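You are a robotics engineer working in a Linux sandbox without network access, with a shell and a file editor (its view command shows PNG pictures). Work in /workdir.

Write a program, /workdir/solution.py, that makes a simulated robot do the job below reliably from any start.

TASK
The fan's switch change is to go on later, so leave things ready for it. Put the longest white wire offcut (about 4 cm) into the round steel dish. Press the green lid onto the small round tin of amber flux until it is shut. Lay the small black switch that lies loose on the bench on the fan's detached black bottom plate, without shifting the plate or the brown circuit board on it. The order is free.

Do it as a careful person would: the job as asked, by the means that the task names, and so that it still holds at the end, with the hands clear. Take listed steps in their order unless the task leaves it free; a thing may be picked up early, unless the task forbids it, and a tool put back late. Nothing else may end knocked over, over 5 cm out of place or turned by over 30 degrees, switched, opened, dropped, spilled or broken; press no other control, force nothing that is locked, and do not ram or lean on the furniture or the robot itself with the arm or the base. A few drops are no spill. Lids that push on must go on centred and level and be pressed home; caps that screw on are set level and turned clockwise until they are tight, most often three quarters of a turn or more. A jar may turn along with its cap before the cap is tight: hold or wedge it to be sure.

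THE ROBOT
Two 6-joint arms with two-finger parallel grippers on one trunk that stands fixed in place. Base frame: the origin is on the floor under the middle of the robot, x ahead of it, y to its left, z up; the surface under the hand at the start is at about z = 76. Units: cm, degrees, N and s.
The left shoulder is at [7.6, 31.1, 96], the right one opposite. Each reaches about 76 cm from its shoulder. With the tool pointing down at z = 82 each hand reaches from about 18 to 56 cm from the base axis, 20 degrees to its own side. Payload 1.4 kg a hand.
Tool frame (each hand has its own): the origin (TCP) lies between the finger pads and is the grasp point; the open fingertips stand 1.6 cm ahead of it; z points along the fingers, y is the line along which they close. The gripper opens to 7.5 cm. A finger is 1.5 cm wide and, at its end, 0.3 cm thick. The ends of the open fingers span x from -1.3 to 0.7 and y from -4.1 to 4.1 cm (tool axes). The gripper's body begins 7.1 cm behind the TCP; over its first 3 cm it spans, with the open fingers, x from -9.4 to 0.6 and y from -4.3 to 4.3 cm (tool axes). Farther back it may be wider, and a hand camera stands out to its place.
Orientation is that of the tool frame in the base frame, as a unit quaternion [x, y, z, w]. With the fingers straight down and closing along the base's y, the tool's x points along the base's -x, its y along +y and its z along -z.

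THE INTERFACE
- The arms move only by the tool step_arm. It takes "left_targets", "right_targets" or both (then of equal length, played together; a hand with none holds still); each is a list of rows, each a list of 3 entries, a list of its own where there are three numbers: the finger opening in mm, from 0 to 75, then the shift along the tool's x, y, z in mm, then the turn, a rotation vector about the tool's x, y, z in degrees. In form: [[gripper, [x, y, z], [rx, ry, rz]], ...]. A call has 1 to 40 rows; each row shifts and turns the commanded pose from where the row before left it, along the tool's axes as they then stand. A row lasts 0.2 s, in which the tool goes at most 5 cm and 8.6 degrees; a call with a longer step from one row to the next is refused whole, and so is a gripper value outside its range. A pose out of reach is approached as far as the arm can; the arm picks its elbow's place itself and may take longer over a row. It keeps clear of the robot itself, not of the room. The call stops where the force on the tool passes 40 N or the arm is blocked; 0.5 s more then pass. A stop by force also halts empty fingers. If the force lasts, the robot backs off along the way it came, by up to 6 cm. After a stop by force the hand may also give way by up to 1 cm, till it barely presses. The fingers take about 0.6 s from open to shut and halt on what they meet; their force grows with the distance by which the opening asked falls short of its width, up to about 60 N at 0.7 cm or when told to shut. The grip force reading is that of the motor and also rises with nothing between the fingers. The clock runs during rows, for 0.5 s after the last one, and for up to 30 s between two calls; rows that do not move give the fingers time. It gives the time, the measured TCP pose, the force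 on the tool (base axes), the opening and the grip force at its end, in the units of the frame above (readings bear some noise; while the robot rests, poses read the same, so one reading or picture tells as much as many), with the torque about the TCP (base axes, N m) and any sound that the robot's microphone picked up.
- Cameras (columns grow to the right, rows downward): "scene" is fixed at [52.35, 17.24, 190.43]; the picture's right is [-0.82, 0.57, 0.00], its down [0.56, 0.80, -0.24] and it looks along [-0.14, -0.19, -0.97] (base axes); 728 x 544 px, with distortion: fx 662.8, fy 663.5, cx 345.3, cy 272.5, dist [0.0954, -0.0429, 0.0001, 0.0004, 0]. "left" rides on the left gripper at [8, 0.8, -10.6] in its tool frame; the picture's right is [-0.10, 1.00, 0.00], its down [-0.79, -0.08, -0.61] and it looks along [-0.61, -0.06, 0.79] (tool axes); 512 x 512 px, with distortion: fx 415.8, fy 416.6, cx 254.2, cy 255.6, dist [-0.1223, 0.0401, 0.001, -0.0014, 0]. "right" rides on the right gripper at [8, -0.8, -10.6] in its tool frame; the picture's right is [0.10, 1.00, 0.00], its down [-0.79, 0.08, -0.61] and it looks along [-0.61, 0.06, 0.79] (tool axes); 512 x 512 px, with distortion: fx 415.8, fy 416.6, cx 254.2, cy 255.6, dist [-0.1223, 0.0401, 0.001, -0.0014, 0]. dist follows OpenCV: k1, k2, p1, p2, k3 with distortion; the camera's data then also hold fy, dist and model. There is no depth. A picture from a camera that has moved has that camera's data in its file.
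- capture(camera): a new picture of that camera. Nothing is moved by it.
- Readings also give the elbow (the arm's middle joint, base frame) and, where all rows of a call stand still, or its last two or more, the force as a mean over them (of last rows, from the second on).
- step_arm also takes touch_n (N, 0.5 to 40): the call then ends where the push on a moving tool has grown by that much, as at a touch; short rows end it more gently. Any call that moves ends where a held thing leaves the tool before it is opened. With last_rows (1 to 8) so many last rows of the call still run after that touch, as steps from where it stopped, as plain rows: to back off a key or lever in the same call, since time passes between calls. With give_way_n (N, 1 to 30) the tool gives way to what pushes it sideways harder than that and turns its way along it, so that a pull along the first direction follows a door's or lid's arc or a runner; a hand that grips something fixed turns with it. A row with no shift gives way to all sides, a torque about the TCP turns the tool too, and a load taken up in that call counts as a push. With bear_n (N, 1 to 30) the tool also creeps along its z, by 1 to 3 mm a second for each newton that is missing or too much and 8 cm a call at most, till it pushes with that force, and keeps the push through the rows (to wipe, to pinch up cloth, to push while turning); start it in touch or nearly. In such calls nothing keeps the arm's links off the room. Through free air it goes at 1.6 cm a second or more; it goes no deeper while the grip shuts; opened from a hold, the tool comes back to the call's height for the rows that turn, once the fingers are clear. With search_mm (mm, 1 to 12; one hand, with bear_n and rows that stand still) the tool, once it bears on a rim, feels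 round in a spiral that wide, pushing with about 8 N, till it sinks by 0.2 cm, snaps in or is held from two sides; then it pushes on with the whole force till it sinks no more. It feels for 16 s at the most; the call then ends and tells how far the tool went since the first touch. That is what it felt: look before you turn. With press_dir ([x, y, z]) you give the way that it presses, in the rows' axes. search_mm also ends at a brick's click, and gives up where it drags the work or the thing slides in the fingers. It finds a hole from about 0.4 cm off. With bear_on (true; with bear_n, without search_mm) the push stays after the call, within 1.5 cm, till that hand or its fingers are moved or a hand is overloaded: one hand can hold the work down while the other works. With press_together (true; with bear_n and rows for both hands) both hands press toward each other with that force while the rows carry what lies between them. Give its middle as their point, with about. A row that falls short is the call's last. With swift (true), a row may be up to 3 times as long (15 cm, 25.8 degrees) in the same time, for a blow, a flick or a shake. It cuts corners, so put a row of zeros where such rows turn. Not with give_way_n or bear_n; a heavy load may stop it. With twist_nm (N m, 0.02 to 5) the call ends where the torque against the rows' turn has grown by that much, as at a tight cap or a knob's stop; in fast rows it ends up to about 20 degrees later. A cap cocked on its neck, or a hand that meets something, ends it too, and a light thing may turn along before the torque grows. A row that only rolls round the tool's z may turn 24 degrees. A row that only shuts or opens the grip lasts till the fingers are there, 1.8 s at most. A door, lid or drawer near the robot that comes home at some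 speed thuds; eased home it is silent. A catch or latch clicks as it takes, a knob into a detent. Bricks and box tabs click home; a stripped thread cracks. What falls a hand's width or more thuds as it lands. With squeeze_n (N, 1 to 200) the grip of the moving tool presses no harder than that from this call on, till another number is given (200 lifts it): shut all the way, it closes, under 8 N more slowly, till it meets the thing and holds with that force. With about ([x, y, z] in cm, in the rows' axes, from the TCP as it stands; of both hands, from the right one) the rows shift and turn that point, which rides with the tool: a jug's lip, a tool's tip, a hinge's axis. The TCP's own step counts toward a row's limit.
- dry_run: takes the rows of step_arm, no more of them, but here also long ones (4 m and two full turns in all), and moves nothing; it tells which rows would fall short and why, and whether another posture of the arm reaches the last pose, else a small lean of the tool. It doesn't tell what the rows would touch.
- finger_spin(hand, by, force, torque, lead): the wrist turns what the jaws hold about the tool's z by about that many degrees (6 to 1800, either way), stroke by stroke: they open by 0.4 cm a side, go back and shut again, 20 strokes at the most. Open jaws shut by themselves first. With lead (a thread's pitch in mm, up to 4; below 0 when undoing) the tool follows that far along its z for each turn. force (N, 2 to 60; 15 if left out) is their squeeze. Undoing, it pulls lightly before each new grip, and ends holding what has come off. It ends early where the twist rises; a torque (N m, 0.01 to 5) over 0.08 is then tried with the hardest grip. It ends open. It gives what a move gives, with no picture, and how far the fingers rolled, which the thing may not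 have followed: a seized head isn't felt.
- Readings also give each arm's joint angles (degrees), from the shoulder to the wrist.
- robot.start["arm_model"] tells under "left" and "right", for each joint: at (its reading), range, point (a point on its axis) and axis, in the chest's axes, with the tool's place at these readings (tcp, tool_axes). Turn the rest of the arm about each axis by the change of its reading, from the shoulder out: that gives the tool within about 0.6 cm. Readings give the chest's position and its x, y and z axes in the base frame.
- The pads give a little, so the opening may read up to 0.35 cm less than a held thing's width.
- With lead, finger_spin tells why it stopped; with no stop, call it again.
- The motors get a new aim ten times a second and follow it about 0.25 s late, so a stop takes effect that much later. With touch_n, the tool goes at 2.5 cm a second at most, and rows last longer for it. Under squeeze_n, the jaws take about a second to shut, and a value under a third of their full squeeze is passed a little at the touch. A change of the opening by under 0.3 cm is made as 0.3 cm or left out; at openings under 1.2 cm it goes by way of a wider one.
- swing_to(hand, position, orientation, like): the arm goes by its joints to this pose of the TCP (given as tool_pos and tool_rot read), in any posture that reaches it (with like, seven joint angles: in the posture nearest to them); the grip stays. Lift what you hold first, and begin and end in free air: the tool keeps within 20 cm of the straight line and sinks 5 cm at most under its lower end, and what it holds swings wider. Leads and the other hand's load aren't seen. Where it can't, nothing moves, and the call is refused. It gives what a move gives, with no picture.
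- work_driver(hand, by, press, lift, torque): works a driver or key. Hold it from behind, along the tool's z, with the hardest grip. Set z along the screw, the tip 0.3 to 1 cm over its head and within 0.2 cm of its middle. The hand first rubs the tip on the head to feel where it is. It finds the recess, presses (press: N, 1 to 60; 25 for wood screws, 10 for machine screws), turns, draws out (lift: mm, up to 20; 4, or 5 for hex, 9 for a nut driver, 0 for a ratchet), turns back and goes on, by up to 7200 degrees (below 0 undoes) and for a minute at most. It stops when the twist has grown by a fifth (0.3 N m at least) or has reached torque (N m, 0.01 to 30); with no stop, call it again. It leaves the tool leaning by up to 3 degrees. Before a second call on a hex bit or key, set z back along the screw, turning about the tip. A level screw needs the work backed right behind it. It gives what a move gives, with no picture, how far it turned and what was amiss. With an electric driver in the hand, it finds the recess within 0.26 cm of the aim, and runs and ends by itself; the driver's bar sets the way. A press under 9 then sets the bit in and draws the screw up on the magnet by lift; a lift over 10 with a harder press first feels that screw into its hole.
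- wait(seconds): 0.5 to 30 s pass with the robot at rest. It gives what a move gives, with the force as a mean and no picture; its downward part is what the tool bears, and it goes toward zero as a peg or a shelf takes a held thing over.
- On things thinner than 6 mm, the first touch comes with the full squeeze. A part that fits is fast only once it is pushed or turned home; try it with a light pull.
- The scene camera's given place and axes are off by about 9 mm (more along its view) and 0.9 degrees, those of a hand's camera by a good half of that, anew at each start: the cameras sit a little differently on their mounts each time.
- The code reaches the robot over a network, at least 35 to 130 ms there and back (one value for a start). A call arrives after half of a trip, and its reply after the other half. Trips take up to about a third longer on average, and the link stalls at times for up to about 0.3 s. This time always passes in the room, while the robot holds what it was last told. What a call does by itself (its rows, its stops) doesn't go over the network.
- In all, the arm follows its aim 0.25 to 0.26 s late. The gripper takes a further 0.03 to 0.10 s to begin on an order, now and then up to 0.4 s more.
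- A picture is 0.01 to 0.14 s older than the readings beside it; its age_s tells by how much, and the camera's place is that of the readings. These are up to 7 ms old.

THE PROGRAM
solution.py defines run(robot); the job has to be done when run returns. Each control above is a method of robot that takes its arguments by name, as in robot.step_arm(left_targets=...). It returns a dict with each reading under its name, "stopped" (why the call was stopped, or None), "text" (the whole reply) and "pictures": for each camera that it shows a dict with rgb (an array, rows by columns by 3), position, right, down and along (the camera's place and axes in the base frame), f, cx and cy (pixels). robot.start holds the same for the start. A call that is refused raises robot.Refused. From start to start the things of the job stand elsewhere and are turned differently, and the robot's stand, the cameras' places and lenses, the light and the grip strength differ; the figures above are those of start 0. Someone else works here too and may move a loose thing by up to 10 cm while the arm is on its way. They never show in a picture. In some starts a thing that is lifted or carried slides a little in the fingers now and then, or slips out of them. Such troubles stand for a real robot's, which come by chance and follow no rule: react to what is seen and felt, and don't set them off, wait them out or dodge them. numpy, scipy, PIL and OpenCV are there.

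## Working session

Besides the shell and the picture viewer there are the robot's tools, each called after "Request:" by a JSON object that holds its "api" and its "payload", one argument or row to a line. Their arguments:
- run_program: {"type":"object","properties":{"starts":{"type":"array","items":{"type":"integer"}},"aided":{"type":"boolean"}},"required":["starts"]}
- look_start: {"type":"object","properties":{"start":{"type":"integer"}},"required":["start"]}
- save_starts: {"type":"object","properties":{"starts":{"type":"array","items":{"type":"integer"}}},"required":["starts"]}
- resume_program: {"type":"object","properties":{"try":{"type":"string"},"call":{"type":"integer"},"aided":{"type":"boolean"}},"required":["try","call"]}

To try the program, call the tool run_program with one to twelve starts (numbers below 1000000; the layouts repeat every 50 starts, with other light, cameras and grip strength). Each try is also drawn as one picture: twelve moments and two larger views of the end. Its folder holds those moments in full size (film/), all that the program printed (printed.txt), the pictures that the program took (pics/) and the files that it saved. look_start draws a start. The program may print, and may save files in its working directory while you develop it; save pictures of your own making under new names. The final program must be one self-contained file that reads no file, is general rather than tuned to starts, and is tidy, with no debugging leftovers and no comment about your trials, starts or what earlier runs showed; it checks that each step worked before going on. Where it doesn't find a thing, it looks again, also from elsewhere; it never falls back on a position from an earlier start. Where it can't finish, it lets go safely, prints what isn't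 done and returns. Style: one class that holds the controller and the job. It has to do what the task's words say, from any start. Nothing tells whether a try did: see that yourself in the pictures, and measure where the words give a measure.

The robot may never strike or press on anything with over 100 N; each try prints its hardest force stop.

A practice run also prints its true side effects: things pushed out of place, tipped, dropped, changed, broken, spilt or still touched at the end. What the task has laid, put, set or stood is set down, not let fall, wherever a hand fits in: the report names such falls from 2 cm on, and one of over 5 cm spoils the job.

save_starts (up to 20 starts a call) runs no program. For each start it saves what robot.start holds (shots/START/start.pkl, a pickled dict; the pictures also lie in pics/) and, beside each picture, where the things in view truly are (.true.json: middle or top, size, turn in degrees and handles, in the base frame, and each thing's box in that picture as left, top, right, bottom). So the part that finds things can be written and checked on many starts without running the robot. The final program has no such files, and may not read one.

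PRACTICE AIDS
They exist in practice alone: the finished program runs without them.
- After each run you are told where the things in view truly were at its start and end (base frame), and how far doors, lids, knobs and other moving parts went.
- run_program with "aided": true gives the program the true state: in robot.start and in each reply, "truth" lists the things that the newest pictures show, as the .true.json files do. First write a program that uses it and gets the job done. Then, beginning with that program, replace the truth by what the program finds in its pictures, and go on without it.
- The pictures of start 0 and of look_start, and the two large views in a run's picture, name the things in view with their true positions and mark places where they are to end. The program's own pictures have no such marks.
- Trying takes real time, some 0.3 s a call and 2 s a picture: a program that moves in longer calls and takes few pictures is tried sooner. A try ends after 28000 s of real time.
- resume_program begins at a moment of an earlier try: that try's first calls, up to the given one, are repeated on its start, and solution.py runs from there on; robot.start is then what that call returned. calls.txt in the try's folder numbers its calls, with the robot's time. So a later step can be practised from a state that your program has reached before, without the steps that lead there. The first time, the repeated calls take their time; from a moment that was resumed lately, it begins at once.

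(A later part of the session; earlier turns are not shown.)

```bash
cd /workdir && ls && wc -l src/*.py && cat src/const.py && cat src/arm.py
```

```text
an1.py
base.py
bp.py
build.sh
dev.py
e1.py
e2.py
e3.py
ex.py
ex_.py
ex_drag.py
ex_res.py
final_candidate.py
fing.py
inj.py
inj_.py
kin.py
lg.py
mont.py
ortho.py
pics
probe.py
res.py
runs
shots
solution.py
src
src_v1
src_v2
src_v3
src_v4
src_v5
src_v6
start0
t1.py
t10.py
t11.py
t12.py
t13.py
t14.py
t15.py
t16.py
t17.py
t18.py
t19.py
t2.py
t20.py
t21.py
t22.py
t23.py
t24.py
t25.py
t26.py
t27.py
t28.py
t29.py
t3.py
t30.py
t31.py
t32.py
t33.py
t34.py
t35.py
t36.py
t37.py
t38.out
t38.py
t39.py
t4.py
t40.py
t41.py
t42.py
t43.py
t44.py
t45.py
t46.py
t47.py
t48.py
t49.py
t5.py
t50.py
t51.py
t52.py
t6.py
t7.py
t8.py
t9.py
tab.py
tr.sh
v
vo.py
   45 src/arm.py
   66 src/const.py
   67 src/devtail.py
  133 src/geo.py
   12 src/head.py
  711 src/job.py
   78 src/vis1.py
  227 src/vis2.py
   58 src/vis3.py
 1397 total

BENCH_Z = 76.0
UP = np.array([0.0, 0.0, 1.0])
MIRROR = np.array([1.0, -1.0, 1.0])
SIDES = {"left": 1.0, "right": -1.0}
HALF_TURN, FULL_TURN = np.arange(0, 180, 5), np.arange(-180, 180, 5)

# The hand, in tool axes (y from a finger's inner face): the fingertips, the outline of a finger as the
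# hand's camera sees it, and points that span the bulk of a finger and of the camera's underside.
TIP = np.array([0.0, 0.0, 1.6])
FINGER = np.array([[-3.6, 0.06, -2.1], [-0.66, -0.04, 1.45], [0.5, 0.0, 1.6],
                   [0.62, 0.21, 1.59], [0.72, 0.65, -1.25], [0.85, 1.7, -4.0]])
FINGER_BULK = np.array([[x, y, z]
                        for z, back, thick in ((1.6, -0.7, 0.3), (0.2, -1.9, 0.5), (-1.3, -3.1, 0.7), (-2.7, -4.3, 1.2),
                                               (-4.0, -5.6, 1.7), (-5.0, -6.9, 2.2), (-6.0, -8.1, 2.6),
                                               (-7.1, -9.4, 2.8))
                        for x in (back, back / 2, 0.8) for y in (0.0, thick)])
CAMERA_BULK = np.array([[x, y, -8.8] for x in (5.5, 9.0) for y in (-2.3, 0.0, 2.3)])

# The lid's profile (radius, height over its lower edge), the tin's rim, the dish and the offcut.
LID_PROFILE = np.array([[2.88, 0.0], [2.88, 0.6], [2.72, 0.8]])
RIM_RADIUS, RIM_HEIGHT = 2.67, 1.8
DISH_RADIUS, DISH_HEIGHT, DISH_FLOOR = 7.4, 4.1, 1.5
WIRE_LENGTH, WIRE_RADIUS = 3.7, 0.22
WIRE_SHAPE = np.array(list(product((-1, 1), (-1, 1), (0,)))) * [WIRE_LENGTH / 2, WIRE_RADIUS, 0.0]

# The switch (x toward the button, from where it is gripped): body, bright cover, flange and button.
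# It rests on its pins, a side or its cover (roll, dip of the button, how much such a match counts),
# with its axis SWITCH_MIDDLE over the ground.
SWITCH_PARTS = [np.array(list(product((-1.08, 0.3), (-0.49, 0.49), (-0.35, 0.44)))),
                np.array(list(product((-0.88, 0.3), (-0.5, 0.5), (0.42,)))),
                np.array(list(product((0.33, 0.43), (-0.7, 0.7), (-0.4, 0.6)))),
                np.array([[x, 0.38 * np.cos(a), 0.38 * np.sin(a)]
                          for x in (1.0, 1.7) for a in np.arange(8) * np.pi / 4])]
SWITCH_DIP, SWITCH_MIDDLE = 16.0, 0.6
SWITCH_RESTS = ((0, SWITCH_DIP, 1.0), (90, -9.0, 0.92), (-90, -9.0, 0.92), (180, -6.0, 0.88))

# The bottom plate in its own axes (z over the bench): its outline where the fan and the board leave it
# free, lines along the board and across the raised housing, the housing's corner with the three vents
# in it, and the clear patch beside them.
PLATE_OUTLINE = np.array([[x, y, 1.2] for x, y in (
    (9.8, -3.0), (9.9, 0.0), (9.65, 4.0), (9.05, 8.1), (4.5, 9.55), (0.0, 10.15),
    (-4.5, 9.6), (-9.1, 8.15), (-9.85, 4.0), (-10.15, 0.0), (-9.7, -4.0), (-8.7, -7.0))])
BOARD_LINE = np.array([[2.0, -4.2, 4.2], [-4.0, -9.0, 4.2]])
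HOUSING_LINE = np.array([[-3.5, -3.0, 3.7], [-3.5, 6.0, 3.7]])
HOUSING_CORNER = np.array([[-3.0, 7.6, 4.0], [-7.4, 7.6, 4.0], [-7.4, 2.5, 4.0]])
VENTS = [np.array([[x, y + side, 4.0] for x, side in ((-6.4, -0.16), (-6.4, 0.16), (-7.15, 0.16),
                                                      (-7.15, -0.16), (-6.4, -0.16))])
         for y in (6.1, 5.41, 4.72)]
CLEAR_PATCH = np.array([-3.5, 4.6, 4.0])

# Where to look for small things, large things and fallen things (middle, half sizes), and what the hands keep
# clear of: the robot's front, and the torch and the sockets (how far to the plate's right they begin, how high).
NEAR_AREA = (np.array([39.0, 0.0]), np.array([20.0, 40.0]))
FAR_AREA = (np.array([50.0, 0.0]), np.array([22.0, 36.0]))
WHOLE_AREA = (np.array([45.0, 0.0]), np.array([26.0, 35.0]))
ROBOT_FRONT, ROBOT_TOP = 16.5, 88.0
CLUTTER = ((20.5, 5.0), (33.0, 11.5))

BENCH_MIDDLE = np.array([34.0, 0.0, BENCH_Z])
PARK = np.array([25.0, 48.0, 98.4])
TRAVEL_Z = BENCH_Z + 13.0
SQUEEZE = 15.0
PRESS_FORCE, PRESS_DEPTH = 33.0, 3.0
MOST_EFFORT = 15.0
TRIES = 8


# What an arm can reach

def arm_pose(model, joints):
    """Fingertip positions, tool axes and Jacobians (chest's axes) for rows of joint angles in degrees."""
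    rotation, shift = np.tile(np.eye(3), (len(joints), 1, 1)), np.zeros((len(joints), 3))
    hinges = []
    for axis, point, angle in zip(model["axis"], model["point"], np.radians(joints - model["at"]).T):
        axis, point = rotation @ axis, rotation @ point + shift
        hinge = turn(axis * angle[:, None])
        rotation, shift = hinge @ rotation, point + np.einsum("nij,nj->ni", hinge, shift - point)
        hinges.append((axis, point))
    axes = rotation @ np.transpose(model["tool_axes"])
    tips = rotation @ model["tcp"] + shift + axes @ TIP
    columns = [np.hstack([np.cross(axis, tips - point), 20 * axis]) for axis, point in hinges]
    return tips, axes, np.stack(columns, axis=-1)


def arm_strain(model, tip, axes):
    """How near its limits the arm is with the fingertips at `tip` (chest's axes), for rows of tool axes.

    0 is at ease; out of reach is infinite.
    """
    shoulder, wrist = np.array(model["point"])[[0, 4]]
    joints = np.tile(np.array(model["at"], float), (len(axes), 1))
    joints[:, 0] += model["axis"][0][2] * wrap(heading(tip - shoulder) - heading(wrist - shoulder))
    joints[:, -1] = 0.0
    low, high = np.transpose(model["range"])
    for _ in range(25):
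        tips, now, jacobian = arm_pose(model, joints)
        error = np.hstack([tip - tips, 20 * turn_between(now, axes)])[..., None]
        across = np.swapaxes(jacobian, 1, 2)
        step = np.degrees(np.linalg.solve(across @ jacobian + np.eye(7), across @ error)[..., 0])
        joints = np.clip(joints + step / np.maximum(np.abs(step).max(axis=1, keepdims=True) / 25, 1), low, high)
    room = np.minimum(joints - low, high - joints)
    room[:, 3] = (room[:, 3] - 12) / 2
    room = room[:, high > low].min(axis=1)
    return np.where((np.abs(error).max(axis=(1, 2)) < 0.1) & (room > 2), (np.maximum(20 - room, 0) / 10) ** 2, np.inf)


def hand_points(tip, axes, opening):
    """Points that span the hand's bulk, for rows of tool axes."""
    finger = FINGER_BULK + [0, opening / 2, 0]
    return tip + (np.vstack([finger, finger * MIRROR, CAMERA_BULK]) - TIP) @ np.swapaxes(axes, -1, -2)
```

```bash
cd /workdir && cat src/job.py
```

```text
def combinations(*angles):
    return [grid.ravel() for grid in np.meshgrid(*angles)]


def yaw_of(axes):
    return heading(axes[:, 1]) - 90.0


def pitch_of(axes):
    return float(np.degrees(np.arcsin(-axes[2, 0])))


def slant(axes):
    """The way back along the fingers that rises by one."""
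    return axes[:, 2] / axes[2, 2]


def gap(a, b):
    """The level distance between places."""
    return np.linalg.norm((a - b)[..., :2], axis=-1)


class Setback(Exception):
    """A step didn't go as it should; the job looks again and has another try."""


class OutOfReach(Setback):
    """This hand has no safe way to the place."""


class Job:
    """Drives the two arms, and does the job with them. Poses are those of the fingertips."""

    def __init__(self, robot):
        self.robot = robot
        self.reading = dict(robot.start)
        self.chest = np.array(robot.start["chest position"])
        self.models = robot.start["arm_model"]
        self.aim = {hand: self.pose(hand) for hand in SIDES}
        self.opening = {hand: self.width(hand) for hand in SIDES}
        self.mounts = {hand: self.calibrate(hand, robot.start["pictures"][hand]) for hand in SIDES}
        self.parked = set()
        self.things = {}
        self.last_survey = None
        self.plate_places = []
        self.strays = {}
        self.offsets = {}
        self.misses = {name: [] for name in KINDS}
        self.fetched_from = {name: [] for name in KINDS}
        self.shortfalls = {hand: [] for hand in SIDES}
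        self.load = None
        self.done = set()
        self.open_tin = None
        self.covered = False
        self.snapped = False

    # The job

    def run(self):
        steps = {"wire": (self.stow_wire, "the white wire offcut is not in the dish"),
                 "switch": (self.lay_switch, "the switch is not on the bottom plate"),
                 "lid": (self.shut_tin, "the flux tin is not shut")}
        faults = {}
        for name in list(steps) * TRIES:
            if name not in self.done:
                step, fault = steps[name]
                try:
                    self.tidy_up()
                    self.survey()
                    step()
                    self.done.add(name)
                except (Setback, self.robot.Refused) as setback:
                    faults[name] = f"{fault} ({setback})"
        self.tidy_up()
        self.survey()
        undone = [fault for name, fault in faults.items() if name not in self.done]
        if self.plate_places and gap(self.plate_places[0], self.plate_places[-1]) > 0.7:
            undone.append("the bottom plate hasn't stayed in its place")
        print("Not done: " + "; ".join(undone) if undone else "Done.")

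    def stow_wire(self):
        hand = self.carrier("dish")
        if self.lies_on("wire", "dish"):
            return
        self.fetch(hand, "wire", self.wire_grips)
        axes = self.drop_axes(hand, "dish")
        self.bring(hand, "dish", axes, -3.0, 6.5)
        self.sight("dish", self.look(hand), 5.0)
        self.set_down(hand, self.goal("dish") - along(yaw_of(axes)), axes)
        self.confirm(hand, "wire", "dish")

    def lay_switch(self):
        hand = self.carrier("plate")
        if self.lies_on("switch", "plate"):
            return
        self.fetch(hand, "switch", self.switch_grips)
        axes = self.drop_axes(hand, "plate")
        self.bring(hand, "plate", axes, -3.0, 7.4)
        self.sight("plate", self.look(hand), 5.0)
        self.set_down(hand, self.goal("plate"), axes)
        self.confirm(hand, "switch", "plate")

    def shut_tin(self):
        if self.snapped:
            return
        self.need("lid")
        lid = self.things["lid"].position
        self.covered = self.open_tin is not None and gap(lid, self.open_tin) < 4.5
        if self.covered:
            self.things["tin"] = sighting(self.open_tin)
            self.relay(self.nearer_hand(lid), "lid", self.lid_grips)
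            raise Setback("the lid sat askew on the tin")
        self.need("tin")
        self.open_tin = self.things["tin"].position
        hand = min(SIDES, key=lambda side: gap(self.shoulder(side), self.open_tin) / 4
                   + min(self.seating_grips(side, self.things["lid"])[1].min(), MOST_EFFORT))
        self.fetch(hand, "lid", self.seating_grips, self.lid_grips)
        self.seat_lid(hand)
        for _ in range(2):
            self.press_lid(hand)
            if self.snapped:
                return
        raise Setback("the lid didn't snap home")

    def confirm(self, hand, name, holder):
        """See from close by that a thing lies in the dish, or on the plate."""
        axes = self.aim[hand][1]
        for back, height in ((2.0, 4.5), (0.5, 7.0), (3.5, 6.0)):
            self.go(hand, self.goal(holder) + height * UP - back * along(yaw_of(axes)), axes)
            view = self.look(hand)
            seen = KINDS[holder].spot(view, self.things[holder], 5.0)
            if seen:
                self.things[holder] = seen
                match, half = (match_wire, 4.2) if name == "wire" else (match_switch, 1.8)
                if match(view, self.goal(holder), half).score > 0.34:
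                    return
        raise Setback(f"the {name} wasn't seen where it belongs")

    def lies_on(self, name, holder):
        """Whether the scene camera has seen a thing arrive in the dish, or on the plate."""
        return name in self.strays and self.clearance(holder, self.strays[name]) < -0.6

    def tidy_up(self):
        """Put back whatever is held, and take both hands clear of the bench."""
        for attempt in range(4):
            try:
                if self.load and self.holding():
                    hand, (place, axes) = self.load.hand, self.load.home
                    if attempt:
                        place = self.clear_spot()
                        axes = tool_axes(self.bearing(hand, place), 8.0)
                    self.set_down(hand, place, axes)
                self.load = None
                for hand in SIDES:
                    self.park(hand)
                return
            except (Setback, self.robot.Refused):
                continue

    # Finding things

    def survey(self):
        """Find things in the scene camera, the large ones first, so that their parts aren't taken for small ones."""
        view = make_view(self.robot.capture(camera="scene")["pictures"]["scene"])
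        self.things = {}
        for name, body in KINDS.items():
            if name == "lid" or name not in self.done:
                found = [seen for seen in body.find(view, *body.area)
                         if all(self.clearance(other, seen.position) > 0.0 for other in self.things)]
                if found:
                    self.things[name] = max(found, key=lambda seen: self.promise(name, seen))
        if "plate" in self.things:
            self.plate_places.append(self.things["plate"].position)
        if self.last_survey:
            self.follow_strays(view, *self.last_survey)
        self.last_survey = view, {name: thing.position for name, thing in self.things.items()}

    def follow_strays(self, view, earlier, places):
        """A small thing that has left its place lies where else the picture has changed, on whatever ground.

        The circuit board is left out, as its lamps change by themselves.
        """
        changes = [seen.position for seen in find_changes(view, earlier, *WHOLE_AREA)]
        explained = [places[name] for name in ("lid", "tin", "wire", "switch") if name in places]
        if "plate" in self.things:
            explained += list(placed(BOARD_LINE, np.r_[self.things["plate"].position, self.things["plate"].yaw]))
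        fresh = [change for change in changes if all(gap(change, place) > 4.0 for place in explained)]
        for name in {"wire", "switch"} - self.done:
            if fresh and name in places and any(gap(change, places[name]) < 3.0 for change in changes):
                self.strays[name] = fresh[0]
            if name in self.strays and self.looks_in_vain(name, self.strays[name]) < 2:
                self.things[name] = sighting(self.strays[name])
                self.things[name].certain = True

    def promise(self, name, seen):
        """A find counts for less where a hand has looked in vain, and toward the borders of the search."""
        middle, half = KINDS[name].area
        outlying = np.linalg.norm(np.maximum(np.abs(seen.position[:2] - middle) - 0.75 * half, 0))
        return seen.score * 0.4 ** self.looks_in_vain(name, seen.position) * np.exp(-outlying / 6)

    def looks_in_vain(self, name, place):
        return sum(gap(missed, place) < 4.0 for missed in self.misses[name])

    def need(self, name):
        if name not in self.things or len(self.misses[name]) >= 3:
            self.search(name)

    def search(self, name):
        """Look for a thing with the hand cameras, all over the bench."""
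        self.misses[name] = []
        self.things.pop(name, None)
        for hand, side in SIDES.items():
            for x, y in ((30, 24), (30, 8), (46, 8), (46, 24)):
                near = sighting((x, side * y))
                axes = tool_axes(self.bearing(hand, near.position), 10.0)
                self.travel(hand, np.array([x + 3.0, side * y, TRAVEL_Z]), axes)
                seen = KINDS[name].spot(self.look(hand), near, 12.0)
                if seen:
                    self.things[name] = seen
                    self.park(hand)
                    return
            self.park(hand)
        raise Setback(f"the {name} wasn't found")

    def sight(self, name, view, half):
        """Spot a thing in a hand's view, within `half` of its last place."""
        near = self.things[name]
        seen = KINDS[name].spot(view, near, half)
        if seen is None or gap(seen.position, near.position) > half:
            if not near.tracked:
                self.misses[name].append(near.position)
            raise Setback(f"the {name} isn't where it was")
        seen.tracked = True
        self.things[name] = seen
        return seen

    def visit(self, hand, name):
        """Look at a thing from above, and shift all that the scene camera found into line with this hand.

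        A stray may lie among clutter, so the first look for it is narrowed by the shift that the last visit needed.
        """
        place = self.things[name].position
        roll, pitch = combinations((0, -30, 30), (0, 10, 20, 30))
        axes = tool_axes(self.bearing(hand, place) + roll, pitch)
        first = not self.looks_in_vain(name, place)
        back = 1.0 if first else 4.0
        try:
            axes = self.choose(hand, name, place + 9.0 * UP, axes, pitch / 20 + np.abs(roll) / 30)
            self.travel(hand, place + (8.0 + back) * slant(axes) - back * along(yaw_of(axes)), axes)
        except Setback:
            self.misses[name].append(place)
            raise
        narrow = first and self.things[name].certain and hand in self.offsets
        shift = self.offsets[hand] if narrow else np.zeros(3)
        seen = self.sight(name, moved_view(self.look(hand), -shift), 3.0 if narrow else 7.0)
        self.offsets[hand] = shift + (seen.position - place) * [1, 1, 0]
        for thing in self.things.values():
            thing.position = thing.position + (shift if thing is seen else self.offsets[hand])

    def goal(self, name):
        """The point of a thing on which the job lays another."""
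        thing = self.things[name]
        if name == "plate":
            return placed(CLEAR_PATCH, np.r_[thing.position, thing.yaw])
        return thing.position + (DISH_FLOOR if name == "dish" else RIM_HEIGHT) * UP

    # Choosing hands and grips

    def shoulder(self, hand):
        return self.chest + self.models[hand]["point"][0]

    def bearing(self, hand, place):
        return heading(place - self.shoulder(hand))

    def nearer_hand(self, place):
        return min(SIDES, key=lambda hand: gap(self.shoulder(hand), place))

    def carrier(self, holder):
        self.need(holder)
        return self.nearer_hand(self.goal(holder))

    def clearance(self, name, points):
        """The level distance of points from a thing's outline; below 0 within it."""
        thing, body = self.things[name], KINDS[name]
        local = (points - thing.position) @ turn(np.radians(thing.yaw) * UP)
        return np.linalg.norm(local[..., :2], ord=body.norm, axis=-1) - body.radius

    def overlap(self, points, targets):
        """How far any of these points (rows of them) come into the robot, other things or a hollow target's wall.

        At the tin the hand needs more room over the robot, as it presses by aiming deeper.
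        """
        x, y, z = np.moveaxis(points, -1, 0)
        depths = [np.zeros_like(z), np.minimum(ROBOT_FRONT - x, ROBOT_TOP + PRESS_DEPTH * (targets == ("tin",)) - z)]
        if "plate" in self.things:
            depths += [np.minimum(self.things["plate"].position[1] - offset - y, BENCH_Z + height - z)
                       for offset, height in CLUTTER]
        for name in self.things:
            body, inside = KINDS[name], -self.clearance(name, points)
            if name in targets:
                inside = np.minimum(inside, body.radius - inside - body.hollow if body.hollow else -np.inf)
            depths.append(body.care * np.minimum(inside + 1.2, BENCH_Z + body.height + 0.8 - z))
        return np.max(depths, axis=(0, -1))

    def strain(self, hand, tip, axes):
        return arm_strain(self.models[hand], tip - self.chest, axes)

    def effort(self, hand, name, tip, axes, opening=None):
        """For rows of tool axes: how hard it is to come down to a thing with the fingertips at `tip`.

        Poses like those of which the arm has fallen short count as harder.
        """
        strain = np.maximum(self.strain(hand, tip, axes), self.strain(hand, tip + 5.0 * UP, axes))
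        for missed_tip, missed_axes in self.shortfalls[hand]:
            apart = np.degrees(np.linalg.norm(turn_between(missed_axes, axes), axis=-1))
            strain += 5.0 * np.exp(-(apart / 15.0) ** 2 - (np.linalg.norm(missed_tip - tip) / 10.0) ** 2)
        targets = ("lid", "tin") if name == "lid" and self.covered else (name,)
        return strain + 6.0 * self.overlap(hand_points(tip, axes, opening or KINDS[name].opening), targets)

    def choose(self, hand, name, tip, axes, cost, opening=None):
        cost = cost + self.effort(hand, name, tip, axes, opening)
        if cost.min() > MOST_EFFORT:
            raise OutOfReach(f"the {hand} hand has no safe way to the {name}")
        return axes[cost.argmin()]

    def wire_grips(self, hand, wire):
        """Fingers across the wire; it turns into line as they shut."""
        flip, skew, pitch, lean = combinations((0, 180), (0, -12, 12, -25, 25), (-15, -8, 0, 8, 15, 22, 30), (0, -8, 8))
        cost = (skew / 15) ** 2 + ((pitch - 5) / 20) ** 2 + (lean / 6) ** 2
        return tool_axes(wire.yaw + flip + skew, pitch, lean), cost

    def switch_grips(self, hand, switch):
< truncated lines 335-409 >
...ant(axes), axes)
            thing = self.sight(name, self.look(hand), 2.5)
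        self.grip(hand, 0.0, SQUEEZE)
        self.go(hand, thing.position + top + 1.2 * UP, axes)
        if not self.lower(hand, thing.position + top, 2.0):
            raise Setback(f"the {name} wasn't felt under the fingertips")
        del self.things[name]
        way = self.clearest(thing.position + 6.5 * np.array([along(yaw) for yaw in FULL_TURN])) - thing.position
        self.go(hand, self.aim[hand][0] + way, axes, pace=0.4)
        self.nudge(hand, 4.0 * UP)
        self.things[name] = sighting(thing.position + way / 2)
        self.travel(hand, self.things[name].position + 9.0 * slant(axes), axes)
        self.things[name] = sighting(self.sight(name, self.look(hand), 5.0).position)
        self.park(hand)

    def pick(self, hand, name, grips):
        """Come down on a thing, looking again on the way, and lift it.

        The touch of the bench tells by how much the hand is lower than it reads (`sink`), which corrects the last look.
        """
        self.visit(hand, name)
        body, thing = KINDS[name], self.things[name]
        level, (axes, cost) = turn(thing.tilt), grips(hand, thing)
        axes = level.T @ self.choose(hand, name, thing.position, level @ axes, cost)
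        self.opening[hand] = body.opening
        planned, tilts, sink, rises = thing.position, [], 0.0, (6.0, 2.1, 0.0)
        for _ in range(3):
            for rise in rises:
                self.go(hand, thing.position + (sink + body.height + 0.9) * UP + rise * slant(axes), level @ axes)
                view = self.look(hand)
                thing = self.sight(name, moved_view(view, -sink * UP), 2.5)
                if gap(thing.position, planned) > 3.0:
                    raise Setback(f"the {name} isn't where the grip was planned for")
                tilts.append(thing.tilt)
                level = turn(np.mean(tilts, axis=0))
            touched = self.lower(hand, thing.position + sink * UP, 0.0 if name == "lid" and self.covered else 1.5)
            tip, now = self.pose(hand)
            sink = hand_points(tip, now, body.opening)[:, 2].min() - BENCH_Z if touched else 0.0
            thing = self.sight(name, moved_view(view, -sink * UP), 2.5)
            if gap(thing.position, tip) < 0.55:
                break
            self.nudge(hand, 4.0 * UP)
            rises = (3.6, 0.0)
        else:
            raise Setback(f"the fingers didn't come down round the {name}")
        if touched:
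            self.nudge(hand, 0.6 * UP)
        tip, now = self.pose(hand)
        self.grip(hand, body.width + 1.0)
        self.grip(hand, 0.0, SQUEEZE)
        self.load = SimpleNamespace(hand=hand, name=name, home=(tip, self.aim[hand][1]), tilt=np.mean(tilts, axis=0),
                                    foot=(thing.position + sink * UP - tip) @ now, ground=BENCH_Z + np.clip(sink, 0, 2))
        del self.things[name]
        self.go(hand, tip + 3.0 * UP, self.aim[hand][1], pace=1.0)
        if not self.holding():
            raise Setback(f"the {name} didn't stay in the fingers")

    def holding(self):
        width = KINDS[self.load.name].width
        return max(0.15, width - 0.6) < self.width(self.load.hand) < width + 0.7

    def bring(self, hand, holder, axes, ahead, height):
        """Carry the load to where the hand can see its goal."""
        place = self.goal(holder) * [1, 1, 0] + (self.load.ground + height) * UP
        self.carry(hand, place + ahead * along(yaw_of(axes)), axes)

    def set_down(self, hand, place, axes):
        """Lower the load till it or the fingertips rest on what is there, and let go."""
        self.carry(hand, place + 3.2 * UP, axes)
        self.settle(hand, place + 1.6 * UP, 0.4)
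        if not self.lower(hand, place, 1.5, steer=False):
            raise Setback(f"nothing was felt under the {self.load.name}")
        self.release(hand)

    def release(self, hand):
        self.nudge(hand, 0.5 * UP)
        self.grip(hand, min(7.5, self.width(hand) + 1.4), 200.0)
        self.load = None
        self.nudge(hand, 4.0 * UP)

    # The lid

    def seat_lid(self, hand):
        """Set the lid on the tin, level and centred by seeing both in one picture, and let go."""
        swing = self.swing(hand, self.load.home[0], self.goal("tin"))
        self.things["tin"].tilt = swing @ self.load.tilt
        self.bring(hand, "tin", swing @ self.load.home[1], 2.0, RIM_HEIGHT + 5.0)
        tin = self.sight("tin", self.look_past_lid(hand)[0], 5.0)
        rim, upright = self.goal("tin"), turn(tin.tilt) @ UP
        for _ in range(3):
            for height in (3.6, 2.6, 1.8):
                self.settle(hand, rim + height * UP - self.pose(hand)[1] @ self.load.foot, 0.12)
                lid, rim = self.lid_over_rim(hand, rim)
                target = self.pose(hand)[0] + rim - lid[:3] + ((lid[:3] - rim) @ upright) * (upright - UP)
                askew = np.cross(normal_of(lid), upright)
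                if height > 2.0 and np.linalg.norm(askew) > np.radians(4.0):
                    self.go(hand, self.aim[hand][0], turn(askew) @ self.aim[hand][1])
            self.lower(hand, target, 1.2)
            tip = self.pose(hand)[0]
            if gap(tip, target) < 0.25 or tip[2] < target[2] - 0.4:
                break
            self.nudge(hand, 6.0 * UP)
        else:
            raise Setback("the lid didn't come down centred")
        self.things["lid"] = sighting(rim, foot=rim[2] - 0.4)
        self.release(hand)

    def look_past_lid(self, hand):
        """A view in which the held lid is masked, and the lid's pose."""
        view, (tip, axes) = self.look(hand), self.pose(hand)
        guess = np.r_[tip + axes @ self.load.foot, self.things["tin"].tilt[:2]]
        lid, found = fit_lid(view, guess, (0.5, 0.5, 0.3, 0.08, 0.08))
        if found < 0.5:
            raise Setback("the lid has slipped in the fingers")
        self.load.foot = (lid[:3] - tip) @ axes
        hide(view, lid_outline(view, lid)[0], 7)
        return view, lid

    def lid_over_rim(self, hand, rim):
        """The pose of the held lid, and the middle of the tin's rim as it shows beside the lid."""
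        view, lid = self.look_past_lid(hand)
        x, found = fit_rim(view, np.r_[rim, self.things["tin"].tilt[:2]], (0.4, 0.4, 0.04, 0.002, 0.002), (8, 4, 2))
        if found < 0.12 and lid[2] - rim[2] > 2.2:
            raise Setback("the tin isn't under the lid")
        return lid, x[:3] if found > 0.18 else rim

    def press_lid(self, hand):
        """Press on the lid's middle with shut fingertips till it snaps home.

        A lid that lies off centre tips down where it overhangs, so it is also pushed toward its high side.
        """
        lid, axes = self.sight("lid", self.look(hand), 2.5), self.aim[hand][1]
        top = lid.position + KINDS["lid"].height * UP - axes @ [0.3, 0.0, 0.0]
        uphill = np.cross(UP, lid.tilt - self.things["tin"].tilt)
        tipped = np.linalg.norm(uphill) > np.radians(5.0)
        self.nudge(hand, 2.0 * UP)
        self.grip(hand, 0.0, 2 * SQUEEZE)
        self.go(hand, top + 1.2 * UP, axes)
        self.lower(hand, top, 1.5)
        centred = self.pose(hand)[0] + (0.6 * unit(uphill) if tipped else 0.0)
        try:
            for depth in [0.0] * (4 if tipped else 0) + [0.35] * 34:
                if self.snapped or np.linalg.norm(self.force(hand)) > PRESS_FORCE:
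                    break
                self.nudge(hand, 0.6 * (centred - self.pose(hand)[0]) * [1, 1, 0] - depth * UP)
        finally:
            self.go(hand, self.pose(hand)[0], axes, pace=1.0)
            self.nudge(hand, 3.5 * UP)

    # The arms

    def pose(self, hand):
        axes = Rotation.from_quat(self.reading[hand + "_tool_rot"]).as_matrix()
        return self.reading[hand + "_tool_pos"] + axes @ TIP, axes

    def width(self, hand):
        return self.reading[hand + "_gripper_width"]

    def force(self, hand):
        return self.reading[hand + "_wrist_force"]

    def command(self, hand, poses, **options):
        """Move the commanded pose through these poses, one a row."""
        rows, (tip, axes), before = [], self.aim[hand], self.pose(hand)
        lead, twist = tip - before[0], axes @ before[1].T
        for next_tip, next_axes in poses:
            shift = (next_tip - next_axes @ TIP - tip + axes @ TIP) @ axes
            rows.append([10.0 * self.opening[hand], (10 * shift).tolist(),
                         np.degrees(turn_between(axes, next_axes) @ axes).tolist()])
            tip, axes = next_tip, next_axes
        reply = self.robot.step_arm(**{hand + "_targets": rows}, **options)
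        self.reading.update(reply)
        self.parked.discard(hand)
        self.snapped |= "snap" in str(reply.get("heard"))
        after = self.pose(hand)
        if reply["stopped"] or gap(after[0], tip) > 7.0:
            self.aim[hand] = after
            raise Setback(reply["stopped"] or f"the {hand} arm didn't follow")
        if "as far as the arm can" in reply["text"]:
            self.aim[hand] = after[0] + lead, twist @ after[1]
            self.shortfalls[hand].append((tip, axes))
            raise Setback(f"the {hand} arm fell short")
        self.aim[hand] = tip, axes

    def go(self, hand, tip, axes, pace=2.0, heights=None):
        """An eased move in a straight line, or at the `heights` asked for along it.

        The wrist rolls the way that keeps it off its limit.
        """
        start, start_axes = self.aim[hand]
        bearings = np.array([self.bearing(hand, start), self.bearing(hand, tip)])
        yaws = bearings + wrap([yaw_of(start_axes), yaw_of(axes)] - bearings)
        roll = np.radians(yaws[1] - yaws[0]) * UP
        bend = turn_between(start_axes, turn(-roll) @ axes)
        angle = np.degrees(np.linalg.norm(roll) + np.linalg.norm(bend))
        count = int(np.ceil(max(np.linalg.norm(tip - start) / pace, angle / 5.5, 1)))
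        shares = np.arange(1, count + 1) / count
        shares -= 0.4 * np.sin(2 * np.pi * shares) / (2 * np.pi)
        points = start + np.outer(shares, tip - start)
        if heights:
            points[:, 2] = heights(points)
        poses = [(point, turn(share * roll) @ turn(share * bend) @ start_axes) for point, share in zip(points, shares)]
        for first in range(0, count, 40):
            self.command(hand, poses[first:first + 40])

    def nudge(self, hand, shift):
        self.go(hand, self.aim[hand][0] + shift, self.aim[hand][1], pace=1.0)

    def settle(self, hand, tip, tolerance):
        """Come down to a point by the readings, making up for the arm's sag and friction."""
        for _ in range(5):
            error = tip - self.pose(hand)[0]
            if np.linalg.norm(error[:2]) < tolerance and error[2] > -0.25 - tolerance:
                break
            self.nudge(hand, np.r_[0.9 * error[:2], min(0.0, 0.7 * error[2])])

    def lower(self, hand, tip, beyond, steer=True):
        """Creep down over a point, at most `beyond` past it; tells whether something stopped the hand."""
        heights, forces = [], []
        for _ in range(36):
            now = self.pose(hand)[0]
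            if now[2] < tip[2] - beyond + 0.1:
                break
            if now[2] > self.aim[hand][0][2]:
                heights.append(now[2])
                forces.append(self.force(hand)[2])
            steps = 3 if now[2] < tip[2] + 1.6 else 5
            descents = -np.diff(heights)[-steps:]
            stalled = len(descents) == steps and descents.mean() < 0.07 and descents[-1] < 0.1
            if stalled or (forces and forces[-1] - min(forces) > 7.0):
                if steps > 3:
                    raise Setback("the hand met something on its way down")
                return True
            self.nudge(hand, np.r_[steer * np.clip(0.5 * (tip - now)[:2], -0.2, 0.2), -0.25])
        return False

    def grip(self, hand, opening, squeeze=None):
        self.opening[hand] = opening
        self.command(hand, [self.aim[hand]] * (2 if opening else 4), **({"squeeze_n": squeeze} if squeeze else {}))

    def travel(self, hand, tip, axes):
        """Take an empty hand somewhere, well over all that stands on the bench."""
        if self.aim[hand][0][2] < TRAVEL_Z:
            self.rise(hand)
        self.opening[hand] = 7.5
        self.go(hand, np.r_[tip[:2], max(tip[2], TRAVEL_Z)], axes, pace=3.0)
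        if tip[2] < TRAVEL_Z:
            self.go(hand, tip, axes)

    def rise(self, hand):
        """Straight up, or slanting where the arm wouldn't reach."""
        tip, axes = self.aim[hand]
        tops = [np.r_[tip[:2], TRAVEL_Z] + out * along(self.bearing(hand, tip)) for out in (0.0, -4.0, -8.0, 4.0)]
        self.go(hand, min(tops, key=lambda top: np.isinf(self.strain(hand, top, axes[None])[0])), axes, pace=3.0)

    def carry(self, hand, tip, axes):
        """Take the load somewhere: low over the bare bench, and rising in time for what stands on it.

        Heights count from where this hand felt the bench.
        """
        start, start_axes = self.aim[hand]
        girth = KINDS[self.load.name].radius + 2.0

        def heights(points):
            slopes = [end[2] - gap(points, end) for end in (start, tip)]
            for name in self.things:
                room = np.maximum(self.clearance(name, points) - girth, 0.0)
                slopes.append(self.load.ground + KINDS[name].height + 2.4 - room)
            return np.maximum(np.max(slopes, axis=0), self.load.ground + 3.0)

        if heights(start) > start[2] + 0.5:
            self.go(hand, np.r_[start[:2], heights(start)], start_axes)
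        self.go(hand, tip, axes, heights=heights)
        if self.aim[hand][0][2] > tip[2] + 0.1:
            self.go(hand, tip, axes)
        if not self.holding():
            raise Setback(f"the {self.load.name} slipped out of the fingers")

    def park(self, hand):
        """Up and out to the side, clear of the scene camera's view and of the other arm."""
        if hand not in self.parked:
            self.travel(hand, PARK * [1, SIDES[hand], 1], tool_axes(20.0 * SIDES[hand]))
            if np.linalg.norm(self.aim[hand][0] - self.pose(hand)[0]) > 1.5:
                self.aim[hand] = self.pose(hand)
            self.parked.add(hand)

    # The hand cameras

    def calibrate(self, hand, picture):
        """A hand camera's true place and axes in the tool frame."""
        view, (tip, axes) = make_view(picture), self.pose(hand)
        view.place, view.axes = (view.place - tip) @ axes + TIP, axes.T @ view.axes
        return fit_camera_mount(view, self.width(hand))[0]

    def look(self, hand):
        view, (tip, axes) = make_view(self.robot.capture(camera=hand)["pictures"][hand]), self.pose(hand)
        view.place, view.axes = tip + axes @ (self.mounts[hand].place - TIP), axes @ self.mounts[hand].axes
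        hide_gripper(view, tip - axes @ TIP, axes, self.width(hand))
        return view


def run(robot):
    Job(robot).run()
```

```bash
cd /workdir && sed -n 330,415p src/job.py
```

```text
        flip, skew, pitch, lean = combinations((0, 180), (0, -12, 12, -25, 25), (-15, -8, 0, 8, 15, 22, 30), (0, -8, 8))
        cost = (skew / 15) ** 2 + ((pitch - 5) / 20) ** 2 + (lean / 6) ** 2
        return tool_axes(wire.yaw + flip + skew, pitch, lean), cost

    def switch_grips(self, hand, switch):
        """Fingers on the switch's flange, pitched so that it won't come down on the plate button first."""
        flip, skew, pitch, lean = combinations((0, 180), (0, -10, 10), (-15, -8, 0, 8, 15, 22, 30), (0, -8, 8))
        pitch_change = pitch_of(self.drop_axes(self.carrier("plate"), "plate")) - pitch
        dip = SWITCH_DIP + np.where(flip, pitch_change, -pitch_change)
        cost = (np.maximum(dip - 20, 0) / 6) ** 2 + (np.minimum(dip, 0) / 12) ** 2
        cost += (skew / 8) ** 2 + ((pitch - 12) / 20) ** 2 + (lean / 6) ** 2
        return tool_axes(switch.yaw + flip + skew, pitch, lean), cost

    def lid_grips(self, hand, lid):
        roll, pitch = combinations(np.arange(-105, 106, 15), np.arange(0, 31, 5))
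        return tool_axes(self.bearing(hand, lid.position) + roll, pitch), (roll / 70) ** 2 + (pitch / 17) ** 2

    def seating_grips(self, hand, lid):
        """Grips on the lid that the arm can repeat over the tin, so that the lid arrives there level."""
        axes, cost = self.lid_grips(hand, lid)
        rim = self.goal("tin")
        at_tin = self.effort(hand, "tin", rim, self.swing(hand, lid.position, rim) @ axes)
        return axes, cost + at_tin + self.effort(hand, "lid", lid.position, axes) / 2

    def swing(self, hand, start, end):
        """The turn of the whole arm about its shoulder from one place to another."""
        return turn(np.radians(self.bearing(hand, end) - self.bearing(hand, start)) * UP)

    def drop_axes(self, hand, holder):
        place = self.goal(holder)
        bearing = self.bearing(hand, place)
        roll, pitch = combinations((0, -20, 20), np.arange(0, 41, 4))
        cost = (roll / 20) ** 2 + ((pitch - 10) / 25) ** 2
        return self.choose(hand, holder, place + 1.5 * along(bearing), tool_axes(bearing + roll, pitch), cost)

    def clear_spot(self):
        """A clear place on the bench between the two arms."""
        return self.clearest(np.column_stack(combinations(np.arange(29.0, 42.0), np.arange(-12.0, 13.0), [BENCH_Z])))

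    def clearest(self, places):
        """The place that leaves most room to the robot and to other things, and lies nearest the bench's middle."""
        crowding = [1.5 * (ROBOT_FRONT + 11.0 - places[:, 0])]
        crowding += [7.0 - self.clearance(name, places) for name in self.things]
        return places[np.argmin(gap(places, BENCH_MIDDLE) + 5.0 * np.maximum(crowding, 0.0).sum(axis=0))]

    # Picking and placing

    def fetch(self, hand, name, grips, relay_grips=None):
        """Take a thing in this hand. If it can't get at it, the other hand first lays it between the two.

        From a place where two tries have come to nothing, it is first dragged away.
        """
        self.need(name)
        place = self.things[name].position
        self.fetched_from[name].append(place)
        if sum(gap(place, earlier) < 2.0 for earlier in self.fetched_from[name]) in (3, 5):
            self.drag(self.nearer_hand(place), name)
        try:
            self.pick(hand, name, grips)
        except OutOfReach:
            self.park(hand)
            self.relay(next(side for side in SIDES if side != hand), name, relay_grips or grips)
            self.pick(hand, name, grips)

    def relay(self, hand, name, grips):
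        self.pick(hand, name, grips)
        place, axes = self.clear_spot(), turn(-self.load.tilt) @ self.load.home[1]
        self.set_down(hand, place, turn(np.radians(self.bearing(hand, place) - yaw_of(axes)) * UP) @ axes)
        self.things[name] = sighting(place)
        self.park(hand)

    def drag(self, hand, name):
        """Draw a thing some way toward clearer bench, under the shut fingertips."""
        self.visit(hand, name)
        thing, top = self.things[name], KINDS[name].height * UP
        axes, cost = self.lid_grips(hand, thing)
        self.opening[hand] = 2.0
        axes = self.choose(hand, name, thing.position + top, axes, cost, self.opening[hand])
        for rise in (6.0, 2.5):
            self.go(hand, thing.position + top + rise * slant(axes), axes)
            thing = self.sight(name, self.look(hand), 2.5)
        self.grip(hand, 0.0, SQUEEZE)
        self.go(hand, thing.position + top + 1.2 * UP, axes)
        if not self.lower(hand, thing.position + top, 2.0):
            raise Setback(f"the {name} wasn't felt under the fingertips")
        del self.things[name]
```

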